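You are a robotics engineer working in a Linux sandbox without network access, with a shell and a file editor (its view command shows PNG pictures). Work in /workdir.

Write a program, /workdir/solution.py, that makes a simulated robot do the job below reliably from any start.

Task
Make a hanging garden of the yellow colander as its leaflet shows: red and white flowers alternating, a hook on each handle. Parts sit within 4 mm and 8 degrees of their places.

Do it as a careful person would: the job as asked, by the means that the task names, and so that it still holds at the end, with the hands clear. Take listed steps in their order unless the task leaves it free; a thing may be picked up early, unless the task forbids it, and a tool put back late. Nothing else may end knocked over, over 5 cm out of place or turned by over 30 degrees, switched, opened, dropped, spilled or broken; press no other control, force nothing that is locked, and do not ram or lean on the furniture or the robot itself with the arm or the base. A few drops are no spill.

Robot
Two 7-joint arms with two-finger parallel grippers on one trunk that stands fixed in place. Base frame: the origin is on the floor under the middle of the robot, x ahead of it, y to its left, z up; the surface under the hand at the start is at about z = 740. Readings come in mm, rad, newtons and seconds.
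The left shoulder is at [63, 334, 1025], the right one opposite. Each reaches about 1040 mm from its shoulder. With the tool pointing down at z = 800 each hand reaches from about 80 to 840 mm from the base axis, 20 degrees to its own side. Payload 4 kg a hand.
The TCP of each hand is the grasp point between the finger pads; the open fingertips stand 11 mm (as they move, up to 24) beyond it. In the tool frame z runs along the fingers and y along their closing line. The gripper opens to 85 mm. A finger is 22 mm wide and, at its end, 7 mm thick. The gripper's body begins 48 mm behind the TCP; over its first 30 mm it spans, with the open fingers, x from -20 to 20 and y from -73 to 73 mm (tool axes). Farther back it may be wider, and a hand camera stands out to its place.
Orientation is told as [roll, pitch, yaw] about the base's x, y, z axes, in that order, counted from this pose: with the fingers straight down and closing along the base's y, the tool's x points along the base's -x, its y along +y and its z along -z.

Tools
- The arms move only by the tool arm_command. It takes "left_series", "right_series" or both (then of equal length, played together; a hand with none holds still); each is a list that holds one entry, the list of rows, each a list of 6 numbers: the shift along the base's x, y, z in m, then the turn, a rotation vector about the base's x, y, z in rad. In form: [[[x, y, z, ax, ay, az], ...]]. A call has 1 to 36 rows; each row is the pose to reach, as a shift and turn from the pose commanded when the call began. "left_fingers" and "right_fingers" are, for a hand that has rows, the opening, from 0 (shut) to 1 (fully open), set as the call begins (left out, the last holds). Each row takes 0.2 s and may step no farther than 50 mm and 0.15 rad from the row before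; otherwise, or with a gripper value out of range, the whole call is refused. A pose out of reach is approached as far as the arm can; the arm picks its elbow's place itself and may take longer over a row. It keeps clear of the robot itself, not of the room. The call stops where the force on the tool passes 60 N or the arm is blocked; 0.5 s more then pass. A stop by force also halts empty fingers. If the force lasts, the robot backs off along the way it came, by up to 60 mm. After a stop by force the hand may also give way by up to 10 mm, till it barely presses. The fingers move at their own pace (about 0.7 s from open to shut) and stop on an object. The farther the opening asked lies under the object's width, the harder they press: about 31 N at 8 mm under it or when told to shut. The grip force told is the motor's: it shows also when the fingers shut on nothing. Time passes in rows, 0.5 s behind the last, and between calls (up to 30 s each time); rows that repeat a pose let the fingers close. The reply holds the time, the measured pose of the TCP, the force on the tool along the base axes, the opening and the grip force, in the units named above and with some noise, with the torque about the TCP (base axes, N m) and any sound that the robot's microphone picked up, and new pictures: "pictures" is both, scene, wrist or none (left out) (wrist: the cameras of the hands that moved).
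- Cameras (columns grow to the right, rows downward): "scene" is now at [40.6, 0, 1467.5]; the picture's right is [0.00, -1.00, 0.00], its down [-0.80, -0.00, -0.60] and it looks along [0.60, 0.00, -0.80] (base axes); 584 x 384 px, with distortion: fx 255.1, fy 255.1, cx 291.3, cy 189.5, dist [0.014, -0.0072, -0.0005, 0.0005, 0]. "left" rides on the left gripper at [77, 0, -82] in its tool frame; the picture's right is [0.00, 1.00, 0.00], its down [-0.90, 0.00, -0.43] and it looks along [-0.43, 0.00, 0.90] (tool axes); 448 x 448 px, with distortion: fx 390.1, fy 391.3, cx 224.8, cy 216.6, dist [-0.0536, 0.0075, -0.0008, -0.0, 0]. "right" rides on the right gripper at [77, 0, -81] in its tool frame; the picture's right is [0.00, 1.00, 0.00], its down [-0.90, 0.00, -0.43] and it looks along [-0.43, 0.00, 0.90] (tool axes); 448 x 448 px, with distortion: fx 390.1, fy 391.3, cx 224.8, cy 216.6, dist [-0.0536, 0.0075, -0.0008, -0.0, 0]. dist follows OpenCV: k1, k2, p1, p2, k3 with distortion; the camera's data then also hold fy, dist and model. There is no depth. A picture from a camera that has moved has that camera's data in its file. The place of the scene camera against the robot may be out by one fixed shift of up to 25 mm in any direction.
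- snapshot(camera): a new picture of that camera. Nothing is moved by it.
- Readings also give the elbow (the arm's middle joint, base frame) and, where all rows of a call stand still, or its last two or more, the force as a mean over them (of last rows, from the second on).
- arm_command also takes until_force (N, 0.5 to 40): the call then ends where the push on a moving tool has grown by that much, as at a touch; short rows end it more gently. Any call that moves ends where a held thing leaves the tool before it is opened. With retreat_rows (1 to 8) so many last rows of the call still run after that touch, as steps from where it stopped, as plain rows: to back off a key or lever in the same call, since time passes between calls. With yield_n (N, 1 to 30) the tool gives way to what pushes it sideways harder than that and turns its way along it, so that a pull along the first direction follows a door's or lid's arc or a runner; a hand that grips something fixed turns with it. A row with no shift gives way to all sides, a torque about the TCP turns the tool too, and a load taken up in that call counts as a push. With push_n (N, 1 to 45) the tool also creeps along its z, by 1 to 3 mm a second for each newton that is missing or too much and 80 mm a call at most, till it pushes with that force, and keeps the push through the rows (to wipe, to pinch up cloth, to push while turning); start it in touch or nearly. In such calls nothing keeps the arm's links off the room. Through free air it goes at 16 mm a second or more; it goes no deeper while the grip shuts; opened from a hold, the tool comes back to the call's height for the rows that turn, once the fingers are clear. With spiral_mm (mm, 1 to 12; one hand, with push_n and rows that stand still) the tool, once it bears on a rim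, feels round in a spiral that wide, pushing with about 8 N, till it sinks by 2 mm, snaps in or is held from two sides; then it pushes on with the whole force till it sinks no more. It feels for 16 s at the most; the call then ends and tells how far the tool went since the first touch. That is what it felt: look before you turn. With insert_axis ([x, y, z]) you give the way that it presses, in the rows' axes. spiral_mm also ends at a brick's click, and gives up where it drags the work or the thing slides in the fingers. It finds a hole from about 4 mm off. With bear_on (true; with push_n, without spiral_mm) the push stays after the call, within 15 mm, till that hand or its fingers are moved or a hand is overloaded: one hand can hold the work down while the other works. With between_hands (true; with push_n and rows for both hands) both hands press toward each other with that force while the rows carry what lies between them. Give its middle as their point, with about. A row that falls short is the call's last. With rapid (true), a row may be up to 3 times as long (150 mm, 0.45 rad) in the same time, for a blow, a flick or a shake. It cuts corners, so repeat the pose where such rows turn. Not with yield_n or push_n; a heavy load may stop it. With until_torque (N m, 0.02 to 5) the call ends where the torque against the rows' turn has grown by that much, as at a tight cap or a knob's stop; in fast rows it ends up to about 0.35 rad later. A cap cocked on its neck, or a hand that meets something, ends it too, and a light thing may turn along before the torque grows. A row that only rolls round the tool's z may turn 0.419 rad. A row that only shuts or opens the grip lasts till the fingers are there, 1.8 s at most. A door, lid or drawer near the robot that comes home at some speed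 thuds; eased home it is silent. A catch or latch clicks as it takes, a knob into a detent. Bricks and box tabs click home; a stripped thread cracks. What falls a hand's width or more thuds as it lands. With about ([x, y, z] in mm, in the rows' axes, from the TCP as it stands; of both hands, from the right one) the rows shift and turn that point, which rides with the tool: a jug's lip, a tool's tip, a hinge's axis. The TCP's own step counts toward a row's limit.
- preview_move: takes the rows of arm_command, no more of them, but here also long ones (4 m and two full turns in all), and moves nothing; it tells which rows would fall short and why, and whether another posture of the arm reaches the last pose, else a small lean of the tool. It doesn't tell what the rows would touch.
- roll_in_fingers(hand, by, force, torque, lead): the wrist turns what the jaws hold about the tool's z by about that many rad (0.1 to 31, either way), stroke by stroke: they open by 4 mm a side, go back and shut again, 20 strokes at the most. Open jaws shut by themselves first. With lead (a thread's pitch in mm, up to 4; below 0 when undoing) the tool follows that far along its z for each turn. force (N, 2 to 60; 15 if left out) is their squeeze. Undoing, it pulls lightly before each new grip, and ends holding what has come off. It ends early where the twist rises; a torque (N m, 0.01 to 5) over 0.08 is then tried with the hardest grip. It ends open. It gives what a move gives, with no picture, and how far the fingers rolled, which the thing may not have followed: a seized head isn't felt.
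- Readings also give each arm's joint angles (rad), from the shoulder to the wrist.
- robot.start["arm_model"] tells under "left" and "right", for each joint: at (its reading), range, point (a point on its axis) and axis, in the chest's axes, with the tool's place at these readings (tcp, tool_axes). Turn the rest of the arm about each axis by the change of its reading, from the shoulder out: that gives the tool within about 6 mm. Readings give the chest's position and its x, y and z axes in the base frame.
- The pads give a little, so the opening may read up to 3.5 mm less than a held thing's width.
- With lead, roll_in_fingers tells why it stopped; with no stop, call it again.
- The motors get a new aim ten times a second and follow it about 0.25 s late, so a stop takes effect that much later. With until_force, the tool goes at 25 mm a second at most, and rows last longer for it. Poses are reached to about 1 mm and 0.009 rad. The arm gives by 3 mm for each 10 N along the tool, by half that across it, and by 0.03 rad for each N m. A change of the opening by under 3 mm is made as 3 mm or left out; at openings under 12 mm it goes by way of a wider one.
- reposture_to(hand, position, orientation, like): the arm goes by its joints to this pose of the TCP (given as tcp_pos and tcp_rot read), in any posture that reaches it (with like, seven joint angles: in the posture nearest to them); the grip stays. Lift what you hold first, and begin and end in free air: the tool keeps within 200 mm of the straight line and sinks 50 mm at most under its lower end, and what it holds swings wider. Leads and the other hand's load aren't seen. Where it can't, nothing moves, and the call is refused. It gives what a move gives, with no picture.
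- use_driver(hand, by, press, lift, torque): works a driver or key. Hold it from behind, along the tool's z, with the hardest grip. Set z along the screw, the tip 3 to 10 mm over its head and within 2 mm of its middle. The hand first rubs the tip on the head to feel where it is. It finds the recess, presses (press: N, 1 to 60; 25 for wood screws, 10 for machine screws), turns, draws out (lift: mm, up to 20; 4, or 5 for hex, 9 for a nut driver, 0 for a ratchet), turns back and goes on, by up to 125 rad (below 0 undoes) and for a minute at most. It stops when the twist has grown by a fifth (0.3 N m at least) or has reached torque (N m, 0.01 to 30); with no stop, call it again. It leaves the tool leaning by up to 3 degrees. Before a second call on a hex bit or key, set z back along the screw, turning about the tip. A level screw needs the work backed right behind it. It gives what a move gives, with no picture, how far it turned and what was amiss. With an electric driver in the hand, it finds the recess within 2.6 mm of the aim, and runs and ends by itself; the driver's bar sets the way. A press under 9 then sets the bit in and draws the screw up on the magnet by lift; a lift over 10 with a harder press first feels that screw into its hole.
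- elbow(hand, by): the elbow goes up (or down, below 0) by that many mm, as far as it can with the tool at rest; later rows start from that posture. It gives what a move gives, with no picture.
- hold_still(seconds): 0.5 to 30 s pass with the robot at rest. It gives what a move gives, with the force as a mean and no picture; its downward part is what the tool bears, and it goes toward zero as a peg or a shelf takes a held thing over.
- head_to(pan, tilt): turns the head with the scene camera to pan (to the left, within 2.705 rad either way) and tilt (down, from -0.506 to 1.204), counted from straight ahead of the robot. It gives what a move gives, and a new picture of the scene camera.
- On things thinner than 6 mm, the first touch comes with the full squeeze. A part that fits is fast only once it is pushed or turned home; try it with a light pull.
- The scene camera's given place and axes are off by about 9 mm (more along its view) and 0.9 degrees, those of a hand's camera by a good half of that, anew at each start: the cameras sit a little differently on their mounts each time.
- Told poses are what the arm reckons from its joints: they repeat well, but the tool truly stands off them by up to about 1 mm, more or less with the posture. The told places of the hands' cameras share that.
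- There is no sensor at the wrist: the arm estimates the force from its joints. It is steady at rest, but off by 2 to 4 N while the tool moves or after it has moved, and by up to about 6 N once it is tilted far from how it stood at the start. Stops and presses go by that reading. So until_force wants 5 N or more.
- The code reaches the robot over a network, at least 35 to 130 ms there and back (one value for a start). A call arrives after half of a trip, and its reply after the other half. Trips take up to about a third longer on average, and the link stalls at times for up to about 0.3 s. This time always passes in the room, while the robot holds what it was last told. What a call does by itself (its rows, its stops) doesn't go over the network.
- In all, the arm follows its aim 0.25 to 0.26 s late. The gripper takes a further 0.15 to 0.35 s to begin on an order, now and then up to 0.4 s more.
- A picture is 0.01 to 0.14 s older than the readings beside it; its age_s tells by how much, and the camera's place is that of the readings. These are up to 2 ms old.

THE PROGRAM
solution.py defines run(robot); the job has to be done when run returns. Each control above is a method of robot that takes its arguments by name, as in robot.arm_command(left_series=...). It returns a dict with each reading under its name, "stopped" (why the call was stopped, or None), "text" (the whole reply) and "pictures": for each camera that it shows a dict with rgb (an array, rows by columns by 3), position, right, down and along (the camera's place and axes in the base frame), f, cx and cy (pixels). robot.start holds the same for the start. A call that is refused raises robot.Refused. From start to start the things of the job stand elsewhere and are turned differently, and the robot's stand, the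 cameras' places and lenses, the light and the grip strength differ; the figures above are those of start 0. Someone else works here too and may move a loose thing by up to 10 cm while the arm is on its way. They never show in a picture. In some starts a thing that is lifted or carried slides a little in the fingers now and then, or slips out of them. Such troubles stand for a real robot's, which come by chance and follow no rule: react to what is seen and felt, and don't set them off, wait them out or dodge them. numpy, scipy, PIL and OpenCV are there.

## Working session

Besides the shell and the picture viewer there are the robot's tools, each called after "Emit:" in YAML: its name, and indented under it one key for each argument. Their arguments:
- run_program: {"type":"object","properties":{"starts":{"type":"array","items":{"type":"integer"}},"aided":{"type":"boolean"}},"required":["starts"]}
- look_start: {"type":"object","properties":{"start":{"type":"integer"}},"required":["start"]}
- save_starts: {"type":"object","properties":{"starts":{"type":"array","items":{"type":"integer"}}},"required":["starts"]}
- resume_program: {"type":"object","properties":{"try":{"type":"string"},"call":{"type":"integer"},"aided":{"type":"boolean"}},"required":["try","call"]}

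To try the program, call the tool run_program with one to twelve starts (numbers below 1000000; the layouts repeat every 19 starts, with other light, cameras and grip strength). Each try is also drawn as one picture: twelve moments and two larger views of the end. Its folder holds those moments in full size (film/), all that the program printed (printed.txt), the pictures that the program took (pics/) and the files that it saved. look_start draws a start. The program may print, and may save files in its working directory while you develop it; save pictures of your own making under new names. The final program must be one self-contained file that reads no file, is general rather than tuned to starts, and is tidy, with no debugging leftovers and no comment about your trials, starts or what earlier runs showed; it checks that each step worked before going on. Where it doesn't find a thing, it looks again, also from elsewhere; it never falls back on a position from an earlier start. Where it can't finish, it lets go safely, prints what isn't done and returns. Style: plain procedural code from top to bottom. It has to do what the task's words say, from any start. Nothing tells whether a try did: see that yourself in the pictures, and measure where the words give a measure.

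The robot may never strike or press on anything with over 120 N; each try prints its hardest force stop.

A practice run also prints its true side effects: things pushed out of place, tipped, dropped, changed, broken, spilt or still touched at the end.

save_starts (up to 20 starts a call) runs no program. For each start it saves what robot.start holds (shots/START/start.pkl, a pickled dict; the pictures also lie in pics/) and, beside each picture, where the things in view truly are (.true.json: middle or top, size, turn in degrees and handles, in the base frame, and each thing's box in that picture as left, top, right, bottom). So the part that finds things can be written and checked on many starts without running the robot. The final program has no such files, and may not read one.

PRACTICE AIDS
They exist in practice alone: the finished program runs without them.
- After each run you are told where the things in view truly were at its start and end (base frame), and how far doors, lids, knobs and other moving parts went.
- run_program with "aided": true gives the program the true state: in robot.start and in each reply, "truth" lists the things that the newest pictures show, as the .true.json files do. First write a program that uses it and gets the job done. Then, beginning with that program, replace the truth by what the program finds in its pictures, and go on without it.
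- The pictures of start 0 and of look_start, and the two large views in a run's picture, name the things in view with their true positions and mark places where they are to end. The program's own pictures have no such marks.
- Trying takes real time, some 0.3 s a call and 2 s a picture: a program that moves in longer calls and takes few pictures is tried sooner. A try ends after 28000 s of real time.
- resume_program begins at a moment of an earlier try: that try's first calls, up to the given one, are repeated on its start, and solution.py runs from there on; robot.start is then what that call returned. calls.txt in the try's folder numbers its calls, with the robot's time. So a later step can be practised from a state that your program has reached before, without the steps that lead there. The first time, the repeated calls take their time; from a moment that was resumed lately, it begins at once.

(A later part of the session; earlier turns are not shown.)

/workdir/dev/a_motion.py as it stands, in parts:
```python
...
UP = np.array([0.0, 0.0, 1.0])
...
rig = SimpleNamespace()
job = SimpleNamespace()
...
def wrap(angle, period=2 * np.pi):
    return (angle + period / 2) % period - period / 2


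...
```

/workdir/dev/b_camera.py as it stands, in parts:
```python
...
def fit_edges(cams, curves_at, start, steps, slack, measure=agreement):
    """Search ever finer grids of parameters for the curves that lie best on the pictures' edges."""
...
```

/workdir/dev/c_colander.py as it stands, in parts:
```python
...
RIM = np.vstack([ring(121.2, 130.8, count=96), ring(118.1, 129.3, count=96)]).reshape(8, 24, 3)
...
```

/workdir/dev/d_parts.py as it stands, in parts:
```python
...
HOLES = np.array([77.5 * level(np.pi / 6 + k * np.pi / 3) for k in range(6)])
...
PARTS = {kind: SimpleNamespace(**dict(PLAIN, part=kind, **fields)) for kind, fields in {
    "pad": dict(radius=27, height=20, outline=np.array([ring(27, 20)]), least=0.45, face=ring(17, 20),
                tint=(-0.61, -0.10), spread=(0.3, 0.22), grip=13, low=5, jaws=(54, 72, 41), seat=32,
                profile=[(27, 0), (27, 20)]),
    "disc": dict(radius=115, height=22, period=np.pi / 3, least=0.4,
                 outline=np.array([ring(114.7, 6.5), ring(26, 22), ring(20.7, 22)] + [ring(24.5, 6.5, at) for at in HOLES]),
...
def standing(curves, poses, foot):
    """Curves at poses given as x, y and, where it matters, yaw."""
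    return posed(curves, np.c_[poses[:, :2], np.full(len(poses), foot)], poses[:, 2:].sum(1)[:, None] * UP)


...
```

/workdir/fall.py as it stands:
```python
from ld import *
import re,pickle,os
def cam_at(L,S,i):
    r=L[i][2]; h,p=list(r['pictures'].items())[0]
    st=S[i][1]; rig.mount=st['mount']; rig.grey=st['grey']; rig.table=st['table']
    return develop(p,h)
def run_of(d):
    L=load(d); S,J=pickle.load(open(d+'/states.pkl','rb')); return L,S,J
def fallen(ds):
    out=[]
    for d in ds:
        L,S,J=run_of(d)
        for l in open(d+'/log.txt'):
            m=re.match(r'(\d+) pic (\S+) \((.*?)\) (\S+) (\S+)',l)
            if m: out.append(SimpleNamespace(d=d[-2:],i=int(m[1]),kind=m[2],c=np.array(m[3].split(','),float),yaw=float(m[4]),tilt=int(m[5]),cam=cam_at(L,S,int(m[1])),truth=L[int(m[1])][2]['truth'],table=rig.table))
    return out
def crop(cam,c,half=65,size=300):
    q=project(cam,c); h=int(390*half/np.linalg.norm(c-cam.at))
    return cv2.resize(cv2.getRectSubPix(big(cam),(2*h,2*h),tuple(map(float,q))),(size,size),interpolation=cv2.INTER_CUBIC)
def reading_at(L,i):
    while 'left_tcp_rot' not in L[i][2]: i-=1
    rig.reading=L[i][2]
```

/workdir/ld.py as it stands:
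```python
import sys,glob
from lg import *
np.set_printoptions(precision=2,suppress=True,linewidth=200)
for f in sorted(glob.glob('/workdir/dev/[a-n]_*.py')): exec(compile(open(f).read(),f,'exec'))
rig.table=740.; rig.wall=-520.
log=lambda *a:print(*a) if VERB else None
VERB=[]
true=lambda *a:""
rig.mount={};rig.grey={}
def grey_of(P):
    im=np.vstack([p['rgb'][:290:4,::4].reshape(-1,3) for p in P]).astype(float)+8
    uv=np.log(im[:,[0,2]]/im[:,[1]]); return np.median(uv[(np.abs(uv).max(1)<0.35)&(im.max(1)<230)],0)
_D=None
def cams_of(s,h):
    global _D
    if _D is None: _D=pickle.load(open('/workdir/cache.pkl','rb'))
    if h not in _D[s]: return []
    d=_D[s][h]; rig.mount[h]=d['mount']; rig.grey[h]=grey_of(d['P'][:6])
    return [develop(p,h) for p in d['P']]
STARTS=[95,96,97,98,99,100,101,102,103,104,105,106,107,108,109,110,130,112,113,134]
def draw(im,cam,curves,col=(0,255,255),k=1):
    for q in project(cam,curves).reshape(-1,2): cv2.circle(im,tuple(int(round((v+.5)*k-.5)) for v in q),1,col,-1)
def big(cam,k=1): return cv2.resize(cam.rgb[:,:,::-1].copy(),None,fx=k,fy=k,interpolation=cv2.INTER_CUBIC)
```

View /tmp/a.png

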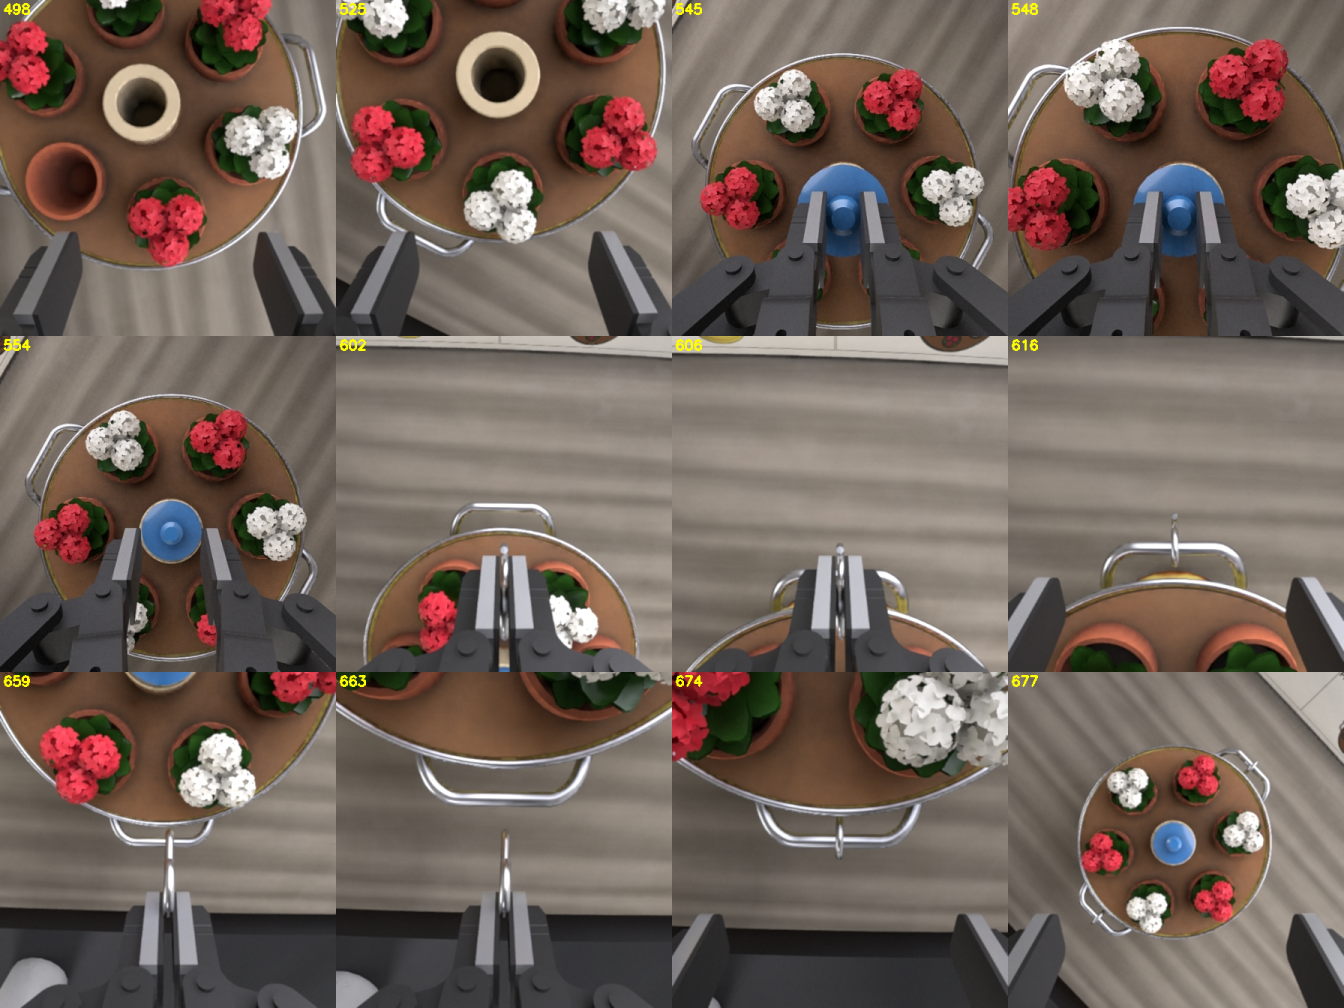

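```bash
cd /workdir; python - <<'E'
from fall import *
L,S,J=run_of('runs/077_start175')
for i in (388,408,412,418,437,439,445,463,465,471,490,492,498,515,519,525,545,548,554,602,616,659,663,674,677,679,684,690):
    cam=cam_at(L,S,i); vars(job).update(S[i][0])
    curves=np.vstack([PARTS['pot'].outline[:1]+90*UP+h for h in HOLES]+[RIM[:4]])
    best=max((fit_edges([cam],lambda p:standing(curves,p,rig.table),[503,137,np.radians(1+a)],[1,1,0.015],1.0) for a in (0,-3,-6)),key=lambda f:f[1])
    print(i,cam.hand,'disc %.1f'%(np.degrees(best[0][2])-1),best[0][:2].round(1),'%.2f'%best[1],'job.yaw %.1f skew %.1f'%(np.degrees(wrap(job.yaw,np.pi/3))-1,np.degrees(job.skew)))
E
awk '$1>=388 && $1<=556' runs/077_start175/log.txt | grep -v "held\|seen\|close" | cut -c1-150
```

```text
388 right disc -0.4 [503.8 135.8] 0.22 job.yaw 0.3 skew -0.2
408 right disc -0.3 [504.5 135.2] 0.25 job.yaw 0.2 skew -0.2
412 right disc 0.3 [504.6 135.2] 0.15 job.yaw 0.1 skew -0.2
418 right disc 1.5 [503.6 135.7] 0.24 job.yaw 0.1 skew -0.2
437 right disc 0.3 [503.7 135.4] 0.29 job.yaw 0.4 skew -0.2
439 right disc 0.8 [503.  133.8] 0.16 job.yaw 0.5 skew -0.2
445 right disc 0.8 [503.5 135.6] 0.22 job.yaw 0.5 skew -0.2
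463 right disc 0.4 [504.5 135.5] 0.36 job.yaw 0.4 skew -0.2
465 right disc 0.2 [504.  134.5] 0.21 job.yaw 0.7 skew -0.2
471 right disc 0.5 [504.5 135.4] 0.26 job.yaw 0.7 skew -0.2
490 right disc 1.5 [503.9 136.3] 0.31 job.yaw 0.8 skew -0.2
492 right disc 1.3 [504.  136.2] 0.22 job.yaw 1.1 skew -0.2
498 right disc 0.6 [503.5 136.1] 0.28 job.yaw 1.1 skew -0.2
515 right disc 0.3 [504.2 135.8] 0.29 job.yaw 1.0 skew -0.2
519 right disc 0.4 [504.2 135.5] 0.16 job.yaw 1.1 skew -0.2
525 right disc 0.3 [504.1 135.7] 0.23 job.yaw 1.1 skew -0.2
545 left disc 1.6 [502.9 136.2] 0.26 job.yaw 0.9 skew -0.2
548 left disc -0.7 [502.6 136. ] 0.21 job.yaw 1.1 skew -0.2
554 left disc -1.1 [502.5 136.1] 0.29 job.yaw 1.1 skew -0.2
602 right disc -6.9 [501.  134.3] 0.17 job.yaw 0.6 skew -0.2
616 right disc -0.1 [500.4 137. ] 0.09 job.yaw 0.6 skew -0.2
659 right disc -5.8 [503.8 136.8] 0.16 job.yaw 0.6 skew -0.2
663 right disc -2.1 [505.3 139.2] 0.08 job.yaw 0.6 skew -0.2
674 right disc -1.6 [506.3 141.1] 0.08 job.yaw 0.6 skew -0.2
677 right disc -5.7 [504.2 136.2] 0.36 job.yaw 0.6 skew -0.2
679 right disc -6.0 [503.8 136.1] 0.36 job.yaw -4.2 skew -0.2
684 left disc -5.9 [501.7 136.4] 0.24 job.yaw -4.9 skew -0.2
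690 left disc -5.5 [503.8 137.1] 0.20 job.yaw -4.9 skew -0.2
388   garden [-0.5 -0.6] -0.31 0.21
388   seated [0.1 -0.9 0.0] -0.00 0.68 0.13 
388 white 1 [726.1 -355.0] right [0.0 30.0] 0.30 0.30 25.92 44.33 628.80
401   grip 46.00 4.10 [0.7 0.1 0.1]
408   garden [0.4 -1.2] -0.63 0.26
412   garden [0.5 -0.6] 0.22 0.13
414   down [-0.1 0.1 -0.8] None (0.70, 0.20, 0.60)
418   garden [-0.6 -0.3] 1.67 0.23
418   seated [1.2 -0.5 0.0] 0.00 0.72 0.19 
418 white 5 [537.9 -299.5] right [0.0 100.0] 0.30 0.30 25.87 46.98 671.80
431   grip 42.80 1.70 [0.3 -0.1 0.7]
437   garden [-0.5 -0.2] 0.35 0.32
439   garden [-0.4 0.5] -0.69 0.20
441   down [0.1 0.2 -0.7] None (0.50, -1.40, 2.10)
445   garden [-0.7 0.2] -0.35 0.25
445   seated [-0.1 -0.6 0.0] -0.00 0.70 0.09 
445 red 2 [556.4 -188.8] right [20.0 350.0] 0.30 0.30 25.86 48.63 710.80
457   grip 44.00 0.80 [0.6 -0.3 0.1]
463   garden [0.6 0.1] 0.63 0.40
465   garden [0.2 -0.1] 0.43 0.26
471   garden [0.1 -0.2] 0.44 0.29
471   seated [-0.1 -0.8 0.0] -0.00 0.61 0.11 
471 red 4 [873.9 -150.5] right [10.0 80.0] 0.45 0.45 25.91 48.96 748.60
484   grip 43.60 1.30 [-0.3 -0.2 0.4]
490   garden [-0.5 0.6] 0.74 0.35
492   garden [-0.2 0.2] 0.26 0.27
494   down [-0.3 0.4 -1.0] None (-0.10, -1.10, 0.60)
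498   garden [-0.3 0.2] -0.28 0.33
498   seated [0.2 -0.6 0.0] 0.00 0.68 0.09 
498 white 3 [335.4 -64.2] right [40.0 30.0] 0.30 0.30 25.85 44.56 788.40
510   grip 44.00 1.00 [0.1 -0.2 1.0]
515   garden [0.7 0.6] 0.32 0.34
519   garden [0.0 0.5] 0.56 0.22
525   garden [0.2 0.0] -0.99 0.27
525   seated [0.6 -1.0 0.0] 0.00 0.73 0.16 
525 stopper None [867.0 505.5] left [10.0 300.0] 0.45 0.45 25.92 49.06 825.40
540   grip 16.00 15.10 [-0.1 -0.6 -0.0]
545   garden [-1.0 -0.1] 0.87 0.24
548   garden [-1.4 -0.3] -1.67 0.20
550   down [-0.3 -0.4 -0.3] None (-0.70, -1.30, 4.00)
554   garden [-1.2 -0.4] -1.76 0.29
554   seated [-0.3 -1.5 0.0] -0.00 0.68 0.51 
```

```bash
cd /workdir && ls && cmp solution.py final_075.py && echo same && wc -l solution.py && python lint.py 125; diff -r dev dev_bak_075 && echo devsame
```

```text
__pycache__
acc.py
acc2.py
acc3.py
acc4.py
acc5.py
ba1.pkl
ba1.py
ba2.pkl
ba2.py
build.sh
bx.sh
cache.pkl
cal.pkl
dev
dev_bak_033
dev_bak_035
dev_bak_045
dev_bak_050
dev_bak_051
dev_bak_061
dev_bak_064
dev_bak_066
dev_bak_070
dev_bak_071
dev_bak_075
ds.py
ed.py
ends.pkl
ev.py
exp
fall.py
fallen.pkl
falls.py
final_051.py
final_061.py
final_064.py
final_066.py
final_070.py
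final_071.py
final_075.py
geo.py
hk.py
hookworlds.pkl
hs.py
hw.py
ld.py
lf.pkl
lg.py
lint.py
me.py
me2.py
me3.py
meas.py
mh.py
mkres.py
mkres2.py
mont.py
mp.py
mv.py
old
pics
res.pkl
rng.py
rs.py
runs
shots
shown.pkl
slots.pkl
solution.py
start0
strays.pkl
sv.py
t1.py
t114.py
t115.py
t143.py
t2.py
t3.py
t4.py
t5.py
t55.py
t6.py
t7.py
t8.py
t80.py
t9.py
tblock.py
tcal.py
tcal2.py
tcal3.py
tf.py
tf2.py
tfh.py
tfree.py
tgap.py
th.py
tk.py
tk2.py
tplan.py
tr.py
ts.py
ts2.py
ts3.py
tse.py
tsl.py
tsl2.py
tst.py
tst2.py
tsus.py
tu.py
tu2.py
tw.py
v
wall.pkl
world.pkl
same
1969 solution.py
long []
devsame
```

```bash
cd /workdir && cat dev/z_run.py && cat dev/g_hooks.py
```

```text
# ---------------------------------------------------------------- the job

def inspect():
    """Look the garden over, and put right what is no longer in its place."""
    cam = refind_colander("right")
    for kind, hole in [step for step in job.done if step[0] in ("red", "white", "stopper")]:
        thing = check_seat(kind, hole, cam)
        if thing is None or thing.error > 2:
            job.done.remove((kind, hole))
            put_in(kind, hole, view_seat(kind, hole, "right"))
    for side in (0, 1):
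        if not hook_hangs(side):
            job.hung.remove(side)
            hang_hook(side)


def build_garden():
    measure_colander()
    take_stock()
    holes = sorted(range(6), key=lambda hole: -apart(seat_of("pot", hole), SHOULDER["right"]))
    for kind in ("pad", "disc", "cup"):
        put_in(kind)
    for hole in holes:
        put_in("pot", hole)
    for hole in holes:
        put_in(("red", "white")[hole % 2], hole)
    put_in("stopper")
    for side in (0, 1):
        hang_hook(side)
    inspect()


def run(robot):
    rig.robot, rig.reading, rig.out = robot, robot.start, {"left", "right"}
    rig.table, rig.wall = 740.0, UNSEEN_WALL
    rig.ranges = {hand: np.array(robot.start["arm_model"][hand]["range"]) for hand in SHOULDER}
    rig.mount = {hand: np.zeros(6) for hand in SHOULDER}
    rig.grey = {hand: np.zeros(2) for hand in SHOULDER}
    job.loose, job.done, job.hung, job.failures, job.swept = [], [], [], [], []
    job.skew, job.load, job.block = 0.0, None, None
    try:
        build_garden()
    except Exception as trouble:
        print("Stopped:", trouble)
        log(_tb.format_exc())  #DEV
        if job.load:
            with suppress(RuntimeError, robot.Refused):
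                lay_down(np.clip(tool_pose(job.load.hand)[2], 0.0, 0.9), 100)
    park("left")
    park("right")
    placed = [kind for kind, _ in job.done] + ["hook"] * len(job.hung)
    lacking = ["%d %s" % (count - placed.count(kind), kind) for kind, count in dict(NEEDED, block=0, hook=2).items()
               if placed.count(kind) < count]
    print("Not in place: " + ", ".join(lacking) if lacking else "The hanging garden is finished.")


# ---------------------------------------------------------------- hooks: where they are, and how to hold them

def half_hook(radius):
    """A curve round one loop and down to the middle of the hook."""
    arc = np.array([(radius * np.cos(angle), 0, radius * np.sin(angle)) for angle in np.linspace(-0.1, np.pi + 0.73, 21)])
    return np.vstack([arc, arc[-1] + np.outer(np.arange(1, 6) / 5, (7.45, 0, -8.33))])


def hook_grip(heading, lean, width, aside, depth):
    """A hook's pose in the tool's frame, given the hand's attitude in the hook's frame."""
    return SimpleNamespace(foot=np.array([aside, 0, fingertip(width) - depth]), axes=tool_axes(heading, lean).T,
                           width=width, lean=lean)


# A hook's frame lies at the centre of the loop that is held, with x toward that loop's tip and z away from the
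# other loop. It is hung with the back of the loop pinched, which leaves the eye free. Where it stands too far
# off for that, or lies flat, the fingers span the loop instead, and the other hand takes it over.
HOOK = np.array([half_hook(10), -half_hook(10) - 30 * UP])
HOOK_TOP = np.array([half_hook(radius) for radius in (10, 8, 12)])
HOOK_EDGES = np.array([end * (half_hook(radius) + 15 * UP) for radius in (8, 12) for end in (1, -1)])
OTHER_END = np.diag([-1.0, 1.0, -1.0])
PINCHES = [hook_grip(np.arccos(side), side * lean, 4, side * 15.5, 4)
           for side in (1, -1) for lean in np.arange(-1.4, 0.61, 0.1)]
SPANS = [hook_grip(side * np.pi / 2, lean, 24, 0, depth) for side in (1, -1)
         for lean, depth in ((1.3, 7), (np.pi / 2, 2.3), (-np.pi / 2, 2.3))]
LEANS = np.arange(-2.1, 2.11, 0.1)
PARTS["hook"] = SimpleNamespace(part="hook", radius=40, jaws=(24, 42, 15), fallen=SimpleNamespace(body=HOOK.reshape(-1, 3)))


def holding(grip, loop, axes):
    """The pose of a hand that has a hook in a grip, when the hook has a given pose."""
    tool = axes @ grip.axes.T
    return (loop - tool @ grip.foot, *attitude_of(tool))


def on_handle(side, outside=0.0, above=0.0, tip=0.0):
    """The pose of a hook whose loop is centred on a handle's bar, or stands off from there. Its top may tip inward."""
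    out = job.yaw + side * np.pi
    axes = Rotation.from_euler("ZY", [out + np.pi, tip]).as_matrix()
    return job.at + 136.6 * level(out) + 126 * UP + axes @ (-outside, 0, above), axes


def eye_is_free(grip):
    """Whether a grip pinches the back of the loop, and so leaves the way in open for a handle's bar."""
    return grip.width < 10 and (fingertip(grip.width) * UP - grip.foot) @ grip.axes[:, 0] < 1


def plan_hanging(hand, grips, side):
    """For each grip, its merit for hanging a hook on a handle, and how far the hook is tipped to ease the reach."""
    points, bar, plans = obstacles(), on_handle(side)[0], np.full((len(grips), 2), -np.inf)
    points = points[(points[:, 2] > bar[2] + 14) | (np.linalg.norm((points - bar)[:, :2], axis=1) > 70)]
    for (k, grip), tip in product(enumerate(grips), (0.0, 0.06, -0.06, 0.12, -0.12, 0.18, 0.24, 0.3, 0.36, 0.42)):
        if (eye_is_free(grip) and plans[k, 0] < 20 - 20 * abs(tip)
                and reaches(hand, *holding(grip, *on_handle(side, 22, 45, tip)))):
            merit = merit_of(hand, holding(grip, *on_handle(side, tip=tip)), points, 35) - 20 * abs(tip)
            plans[k] = max(tuple(plans[k]), (merit, tip))
    return plans.T


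def plan_hook(hooks, side):
    """The hook, hand and grip that suit both the hook's place and the handle, or at least its place."""
    plans, points = [], obstacles(job.block)
    for hand in SHOULDER:
        for grip, hanging in zip(PINCHES + SPANS, plan_hanging(hand, PINCHES + SPANS, side)[0]):
            for hook in hooks:
                pos, _, lean = pose = holding(grip, hook.at, hook.axes)
                lowest = pos[2] - fingertip(grip.width) * np.cos(lean) - 11 * abs(np.sin(lean))
                if abs((hook.axes @ grip.axes[1])[2]) < 0.1 and lowest > hook.floor:
                    merit = merit_of(hand, pose, points, 35, grip.width + 18)
                    plans += [(merit + max(hanging, -5) - 5 * abs(lean), hook, hand, grip)] * int(merit > 0)
    if not plans:
        raise RuntimeError("no hook was found within reach")
    return max(plans, key=lambda plan: plan[0])[1:]


def top_agreement(cam, curves, slack):
    """How well a picture shows a hook's top, both as a marked wire and by its two edges."""
    return (wire_agreement(cam, curves[:, :1], slack) + agreement(cam, curves[:, 1:], 0.7 * slack)) / 2


def hooks_in_block(cam, block):
    """The hooks that a picture from the side shows in the block's slots, upright or tipped over."""
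    hooks, tips = [], np.arange(-1.2, 1.21, 0.1)
    outline = standing(PARTS["block"].outline, np.array([(*block.at[:2], block.yaw)]), rig.table)[0]
    for pivot in block.at + 15 * UP + np.outer([32.5, -32.5], level(block.yaw)):
        turns = Rotation.from_euler("ZY", lattice([block.yaw, block.yaw + np.pi], tips))
        curves = posed(HOOK_TOP + 30 * UP, np.tile(pivot, (len(turns), 1)), turns.as_rotvec())
        best, fits = top_agreement(cam, curves, 2.0).reshape(2, -1).argmax(1), []
        for axes in turns.as_matrix().reshape(2, -1, 3, 3)[[0, 1, 0, 1], [*best, len(tips) // 2, len(tips) // 2]]:
            along = level(bearing(axes[:, 0]))
            fits.append(fit_pose(cam, HOOK_TOP, pivot + 30 * axes[:, 2], axes, pivot,
                                 [shift(0.3 * along), twist(0.02 * along), twist(0.03 * axes[:, 1])], 0.8, top_agreement))
        place, axes, score = max(fits, key=lambda fit: fit[2] + 0.1 * fit[1][2, 2])
        heading, tip, _ = Rotation.from_matrix(axes).as_euler("ZYX")
        log('  slot', (place - pivot) @ turn(heading), tip, [f[2] for f in fits], true('hook', pivot + 30 * UP))  #DEV
        if score > 0.21 + 0.1 * abs(tip):
            axes = Rotation.from_euler("ZY", [block.yaw + np.pi * (np.cos(heading - block.yaw) < 0), tip]).as_matrix()
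            loop = place - axes[:, 1] * ((place - pivot) @ axes[:, 1])
            hooks.append(SimpleNamespace(at=loop, axes=axes, floor=rig.table + 27, marks=outline - loop))
    return hooks


def read_block(leans):
    """Look at the block from the side, at the best of some leans, and return the hooks in it."""
    for least in (0.38, 0.3, 0.22, 0.15):
        look_for("block", job.block.at if job.block else job.at)
        if not loose("block"):
            break
        block = job.block = max(loose("block"), key=lambda thing: thing.score)
        target, points, choices = block.at + 35 * UP, obstacles(), []
        for hand, lean in product(SHOULDER, leans):
            heading = outward(hand, target) + wrap(block.yaw + np.pi / 2 - outward(hand, target), np.pi)
            pos = target - tool_axes(heading, lean) @ (CAMERA_AT + CAMERA_ALONG * 230)
            choices.append((merit_of(hand, (pos, heading, lean), points, 100, 85) + 20 * lean, hand, heading, lean))
        merit, hand, heading, lean = max(choices)
        if merit > 10:
            cam = mark_wires(view(hand, target, 230, heading - outward(hand, target), lean))
            place, axes, score = fit_pose(cam, PARTS["block"].outline, block.at, turn(block.yaw), block.at,
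                                          [shift((2, 0, 0)), shift((0, 2, 0)), twist(0.02 * UP)], 1.8)
            log('  block', hand, lean, place - block.at, score)  #DEV
            if score > least:
                block.at, block.yaw = place, bearing(axes[:, 0])
                return hooks_in_block(cam, block)
        forget(block)
    return []


def hook_lying(cam):
    """What looks most like a hook flat on the table, as its middle, its axes and a score."""
    pixels = np.argwhere(cam.edges.any(2) & ~silhouettes(cam, [job.leaflet, colander_surface()]))[:, ::-1]
    spots = unproject(cam, np.vstack([pixels, [[224, 224]]]), rig.table + 2)
    spots = np.unique(np.round(spots / 3), axis=0) * (3, 3, 0) + (rig.table + 2) * UP
    on_table = (np.abs(spots[:, 0] - 600) < 360) & (spots[:, 1] > rig.wall + 15) & (spots[:, 1] < job.at[1] + 420)
    spots = np.vstack([spots[on_table], job.at])
    turns = Rotation.from_euler("ZX", lattice(np.arange(0, np.pi, 0.17), [np.pi / 2, -np.pi / 2])).as_matrix()
    wire = HOOK[:, ::2] + 15 * UP
    starts = [spots[agreement(cam, spots[:, None, None] + wire @ axes.T, 1.5).argmax()] for axes in turns]
    return max((fit_pose(cam, HOOK_EDGES, start, axes, start, [shift((1, 0, 0)), shift((0, 1, 0)), twist(0.04 * UP)], 1.0)
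                for start, axes in zip(starts, turns)), key=lambda fit: fit[2])


def find_hooks():
    """The hooks in the block, or else one that has fallen on the table, once for each of its loops."""
    hooks = read_block((1.3, 1.15, 1.0, 0.8, 0.3)) or read_block((0.9, 0.75, 0.3))
    around = [("right", *(job.at + 200 * level(angle))[:2], 0, LOOK_DOWN) for angle in AROUND[::9]]
    for stop in sorted(around + SURVEY + CORNERS, key=lambda stop: apart(stop[1:], job.lost_at)):
        if hooks:
            break
        middle, axes, score = hook_lying(survey(*stop))
        log('  flat hook', middle, score, true('hook', middle))  #DEV
        if score > 0.25:
            middle, axes, score = hook_lying(view(stop[0], middle, 380))
            log('  closer', middle, score, true('hook', middle))  #DEV
        hooks = [SimpleNamespace(at=middle + 15 * end[:, 2], axes=end, floor=rig.table - 2,
                                 marks=(HOOK_EDGES - 15 * UP) @ end.T) for end in (axes, axes @ OTHER_END) if score > 0.4]
    return hooks


def grip_hook(hand, grip):
    """Shut the fingers on a hook. If they have it, it becomes the load."""
    width = set_fingers(hand, max(grip.width - 9, 0))
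    log('  hook grip', width)  #DEV
    if not 0.8 * grip.width - 1.2 < width < grip.width + 3:
        set_fingers(hand, grip.width + 18)
        return False
    job.load = SimpleNamespace(kind="hook", hand=hand, foot=grip.foot, axes=grip.axes, width=width,
                               misses=0, passes=job.load.passes + 1 if job.load else 0)
    return True


def take_hook(hook, hand, grip):
    """Grip a hook where it stands or lies, and lift it."""
    goal, heading, lean = holding(grip, hook.at, hook.axes)
    above = within_reach(hand, goal + 50 * UP, heading, lean)
    if cross(hand, goal, heading, lean) or move_exactly(hand, above, heading, lean):
        return
    place, _, score = fit_pose(snapshot(hand), hook.marks, hook.at, np.eye(3), hook.at,
                               [shift((1, 0, 0)), shift((0, 1, 0)), twist(0.01 * UP)], 1.0)
    log('  close', place - hook.at, score)  #DEV
    if score < 0.22:
        return
    goal = goal + place - hook.at
    set_fingers(hand, grip.width + 18)
    if not move(hand, goal + 25 * UP, heading, lean, until_force=8):
        move_exactly(hand, goal + 25 * UP, heading, lean)
        move(hand, goal, heading, lean, step=5, until_force=8)
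        log('  lift', tool_frame(hand)[0] - goal, rig.reading["stopped"])  #DEV
        if tool_frame(hand)[0][2] < goal[2] + 3:
            grip_hook(hand, grip)
    move(hand, goal + 35 * UP, step=8)


# ---------------------------------------------------------------- hooks: from hand to hand, and onto a handle

def hook_held():
    if job.load and rig.reading[job.load.hand + "_opening"] < job.load.width - 2:
        log('  LOST hook')  #DEV
        job.load, job.lost_at = None, tool_frame(job.load.hand)[0]
    return job.load is not None


def meeting_places():
    """Points above the table, beside the colander."""
    places = lattice([-220, 220, -150, 150], [480, 400], [340, 270])[:, [1, 0, 2]] + (0, job.at[1], rig.table)
    return places[(places[:, 1] > -340) & (places[:, 1] < 420)]


def plan_showing():
    """Poses in which one hand holds the hook flat to the other's camera, if it can be with no garden behind it."""
    load, points = job.load, obstacles()
    hand, side = load.hand, np.sign(SHOULDER[load.hand][1])
    views = [(loop, side * facing) for facing in (np.pi / 2, 1.2, 1.95, 0.8) for loop in meeting_places()]
    for loop, facing in sorted(views, key=lambda pair: apart(pair[0] + 300 * level(pair[1]), job.at) < 260):
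        looking = loop - 15 * UP - tool_axes(facing, 1.45) @ (CAMERA_AT + CAMERA_ALONG * 170), facing, 1.45
        if all(merit_of(OTHER[hand], backed(looking, back), points, 0, 85) > 15 for back in (90, 0)):
            choices = []
            for heading, lean in product(facing + AROUND[::9], LEANS):
                axes = tool_axes(heading, lean) @ load.axes
                if abs(axes[:, 1] @ level(facing)) > 0.98 and abs(axes[2, 2]) > 0.7:
                    ease = axes[2, 2] - 0.2 * abs(lean - 0.2) - 0.2 * abs(wrap(heading + 0.8 * side))
                    choices.append((ease, holding(load, loop, axes)))
            for _, showing in sorted(choices, key=lambda choice: -choice[0]):
                if merit_of(hand, showing, points, 75) > 15:
                    return showing, looking
    raise RuntimeError("the hook cannot be shown to the other hand")


def measure_hook():
    """Show the hook to the other hand's camera, and measure how it sits in the fingers."""
    load, ((pos, *attitude), looking) = job.load, plan_showing()
    hand, other = load.hand, OTHER[load.hand]
    log('  showing', pos, attitude, looking)  #DEV
    if cross(hand, pos + 75 * UP, *attitude, 15, 70) or move(hand, pos + 75 * UP, *attitude) or not hook_held():
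        return
    rig.out.add(other)
    set_fingers(other, 85)
    if not (swing(other, *backed(looking, 90)) or move(other, *looking, settle=3)):
        behind = snapshot(other)
        move(hand, pos, *attitude, step=20, settle=3)
        cam, (pos, tool) = mark_wires(snapshot(other), behind), tool_frame(hand)
        loop, axes = pos + tool @ load.foot, tool @ load.axes
        fits = [fit_pose(cam, HOOK, loop, axes @ turn(flip), loop - 15 * axes[:, 2],
                         [shift(2.5 * axes[:, 0]), shift(2.5 * axes[:, 2]), twist(0.08 * axes[:, 1])], 2.0, wire_agreement)
                for flip in (0, np.pi)]
        place, turned, score = max(fits, key=lambda fit: fit[2])
        log('  shown', (place - loop) @ axes, np.degrees(Rotation.from_matrix(axes.T @ turned).as_rotvec()), [f[2] for f in fits], true('hook', loop - 15 * axes[:, 2] - 27 * UP))  #DEV
        if score > 0.25:
            load.foot, load.axes = (place - pos) @ tool, tool.T @ turned
    back_off(other, 90)


def plan_meeting(side):
    """The grip in which the other hand takes over the hook by its free loop, and the poses of both hands."""
    load, taker, points = job.load, OTHER[job.load.hand], obstacles()
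    giver = np.vstack([lattice(np.linspace(x0, x1, 5), np.linspace(-y, y, 7), np.linspace(z0, z1, 7))
                       for x0, x1, y, z0, z1 in hand_boxes(load.width)])
    giver = ((giver - load.foot) @ load.axes + 30 * UP) @ OTHER_END
    rooms = np.array([gap_to_hand(giver @ grip.axes.T + grip.foot, 22) for grip in PINCHES])
    merits = (np.maximum(plan_hanging(taker, PINCHES, side)[0], 0) + np.minimum(rooms, 14)
              - [5 * abs(grip.lean) for grip in PINCHES])
    turns = [tool_axes(*attitude) @ load.axes for attitude in product(AROUND, LEANS)]
    upright = [axes for axes in turns if abs(axes[2, 1]) < 0.055]
    for grip in [PINCHES[k] for k in np.argsort(-merits) if rooms[k] > 6]:
        def ease(axes):
            """High where each hand comes from its own side, not from below, and with its camera up."""
            tools = {load.hand: axes @ load.axes.T, taker: axes @ OTHER_END @ grip.axes.T}
            return (tools["right"][1, 2] - tools["left"][1, 2] - 2 * max(tools["right"][2, 2], tools["left"][2, 2], -0.2)
                    + 0.1 * (tools["right"][2, 0] + tools["left"][2, 0]))

        easiest = [axes for axes in sorted(upright, key=ease)[:-25:-1] if ease(axes) > 0.1]
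        for axes, loop in product(easiest, meeting_places()):
            poses = {load.hand: holding(load, loop, axes), taker: holding(grip, loop - 30 * axes[:, 2], axes @ OTHER_END)}
            if all(merit_of(hand, backed(pose, back), points, 0) > 19 for hand, pose in poses.items() for back in (70, 0)):
                log('hand over', ease(axes), grip.lean, grip.foot, poses['left'], poses['right'])  #DEV
                return grip, poses
    raise RuntimeError("the hook cannot be passed to the other hand")


def hand_over(side):
    giver, taker, width = job.load.hand, OTHER[job.load.hand], job.load.width
    grip, poses = plan_meeting(side)
    park(taker)
    set_fingers(taker, 22)
    if swing(giver, *poses[giver]) or move_exactly(giver, *poses[giver]) or not hook_held():
        return
    rig.out.add(taker)
    if not (swing(taker, *backed(poses[taker], 70)) or move_exactly(taker, *backed(poses[taker], 25), step=15)):
        move(taker, *poses[taker], step=6, until_force=8)
        log('  met', tool_frame(taker)[0] - poses[taker][0], tool_frame(giver)[0] - poses[giver][0], rig.reading["stopped"])  #DEV
        if np.linalg.norm(tool_frame(taker)[0] - poses[taker][0]) < 3 and grip_hook(taker, grip):
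            log('  both', rig.reading["left_contact_force"], rig.reading["right_contact_force"])  #DEV
            set_fingers(giver, width + 18)
    back_off(OTHER[job.load.hand], 70)


def find_handle(cam, side):
    """Shift the colander's place so that a handle lies where a picture shows it. False if it shows none."""
    curves = np.vstack([handle_edges()[:6], RIM[::4] @ turn(-np.pi / 4).T]) @ turn(side * np.pi).T
    place, _, score = fit_pose(cam, curves, job.at, turn(job.yaw), job.at, [shift((1.5, 0, 0)), shift((0, 1.5, 0))], 1.2)
    log('  handle', place - job.at, score, true('colander', place))  #DEV
    job.at = place if score > 0.35 else job.at
    return score > 0.35


def look_at_handle(side):
    """Carry the hook to where the hand's camera sees a handle past the fingers. False if it is not seen there."""
    load = job.load
    high, *attitude = holding(load, *on_handle(side, 0, 125, load.tip))
    sight, along = on_handle(side)[0] - high - tool_axes(*attitude) @ CAMERA_AT, tool_axes(*attitude) @ CAMERA_ALONG
    pos = within_reach(load.hand, high + (sight - along * sight[2] / min(along[2], -0.6)) * (1, 1, 0), *attitude)
    stopped = cross(load.hand, pos, *attitude, 15, 70) or move(load.hand, pos, *attitude, settle=3)
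    return not stopped and find_handle(snapshot(load.hand), side)


def hang(side):
    """Carry the hook to a handle and thread its loop over the bar. False if it did not get there."""
    load, hand = job.load, job.load.hand

    def pose(outside, above):
        return holding(load, *on_handle(side, outside, above, load.tip))

    if not look_at_handle(side) and hook_held():
        refind_colander(OTHER[hand])
        look_at_handle(side)
    if not hook_held():
        return False
    for above in (125, 60, 45):
        if move(hand, within_reach(hand, *pose(22, above)), *pose(22, above)[1:], step=20):
            return False
    find_handle(snapshot(hand), side)
    way = [(22, 28), (13.2, 17.8), (3.9, 7.3), (np.clip(16.5 - abs(load.foot[0]), 0.5, 3), -1)]
    move_exactly(hand, *pose(*way[0]), step=8)
    for k, offset in enumerate(way[1:]):
        if (move(hand, *pose(*offset), step=4, until_force=6) and k < 2) or not hook_held():
            log('  BLOCKED', k, rig.reading[hand + "_contact_force"])  #DEV
            for offset in way[k::-1] + [(22, 45)]:
                move(hand, *pose(*offset), step=6)
            return False
        log('  in', rig.reading["stopped"], rig.reading[hand + "_contact_force"])  #DEV
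    job.load = None
    return True


def hook_on_handle(cam, side):
    """How far from the middle of a handle a picture shows a hook, or None if it shows none."""
    find_handle(mark_wires(cam), side)
    loop, axes = on_handle(side, 0, -4.25)
    freedoms = [shift(3 * axes[:, 1]), twist(0.05 * UP)]
    place, _, score = fit_pose(cam, HOOK[:1], loop, axes, loop, freedoms, 1.5, wire_agreement)
    log('  hung', (place - loop) @ axes, score, true('hook', loop - 42 * UP))  #DEV
    return apart(place, loop) if score > 0.22 else None


def hook_hangs(side):
    """Whether a look from above, from one side or another, shows a hook on a handle."""
    bar = on_handle(side)[0]
    return any(hook_on_handle(view(nearer_hand(bar), bar, 260, spin), side) is not None for spin in (0.0, 1.0, -1.0))


def leave_hook(side, grip):
    """Let go of a hung hook and look at it, sliding it to the handle's middle if need be. False if it is not there."""
    for _ in range(3):
        set_fingers(grip.hand, 18)
        move(grip.hand, *holding(grip, *on_handle(side, 1, 45, grip.tip)), step=10)
        set_fingers(grip.hand, 85)
        off = hook_on_handle(snapshot(grip.hand), side)
        if off is None or off < 2.2:
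            break
        set_fingers(grip.hand, 2 * off + 18)
        move(grip.hand, *holding(grip, *on_handle(side, 1, -2, grip.tip)), step=8, until_force=6)
        set_fingers(grip.hand, 0)
    return off is not None or hook_hangs(side)


def hang_hook(side):
    """Bring a hook to one handle, passing it from hand to hand where one grip does not serve all the way.

    That turns it upside down, so it is passed back once if the first hand can hang it. A grip in which it
    fails twice to go on is changed in the same way.
    """
    job.lost_at = on_handle(side)[0]
    for _ in range(12):
        if not hook_held():
            for hand in SHOULDER:
                if rig.reading[hand + "_opening"] < 60:
                    set_fingers(hand, 85)
            plan = plan_hook(find_hooks(), side)
            log('hook', side, plan[1], plan[2].lean, plan[2].foot, rig.reading["time_s"])  #DEV
            take_hook(*plan)
            if not job.load:
                job.failures.append((plan[1], *holding(plan[2], plan[0].at, plan[0].axes)))
        if hook_held():
            measure_hook()
        if hook_held():
            grip = job.load
            (merit,), (grip.tip,) = plan_hanging(grip.hand, [grip], side)
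            log('  hanging', grip.hand, grip.passes, merit, grip.tip)  #DEV
            pass_back = grip.passes == 1 and plan_hanging(OTHER[grip.hand], PINCHES, side)[0].max() > 12
            if merit < 3 or grip.misses > 1 or pass_back:
                hand_over(side)
            elif hang(side) and leave_hook(side, grip):
                job.hung.append(side)
                return
            grip.misses += 1
    raise RuntimeError("a hook could not be hung")
```

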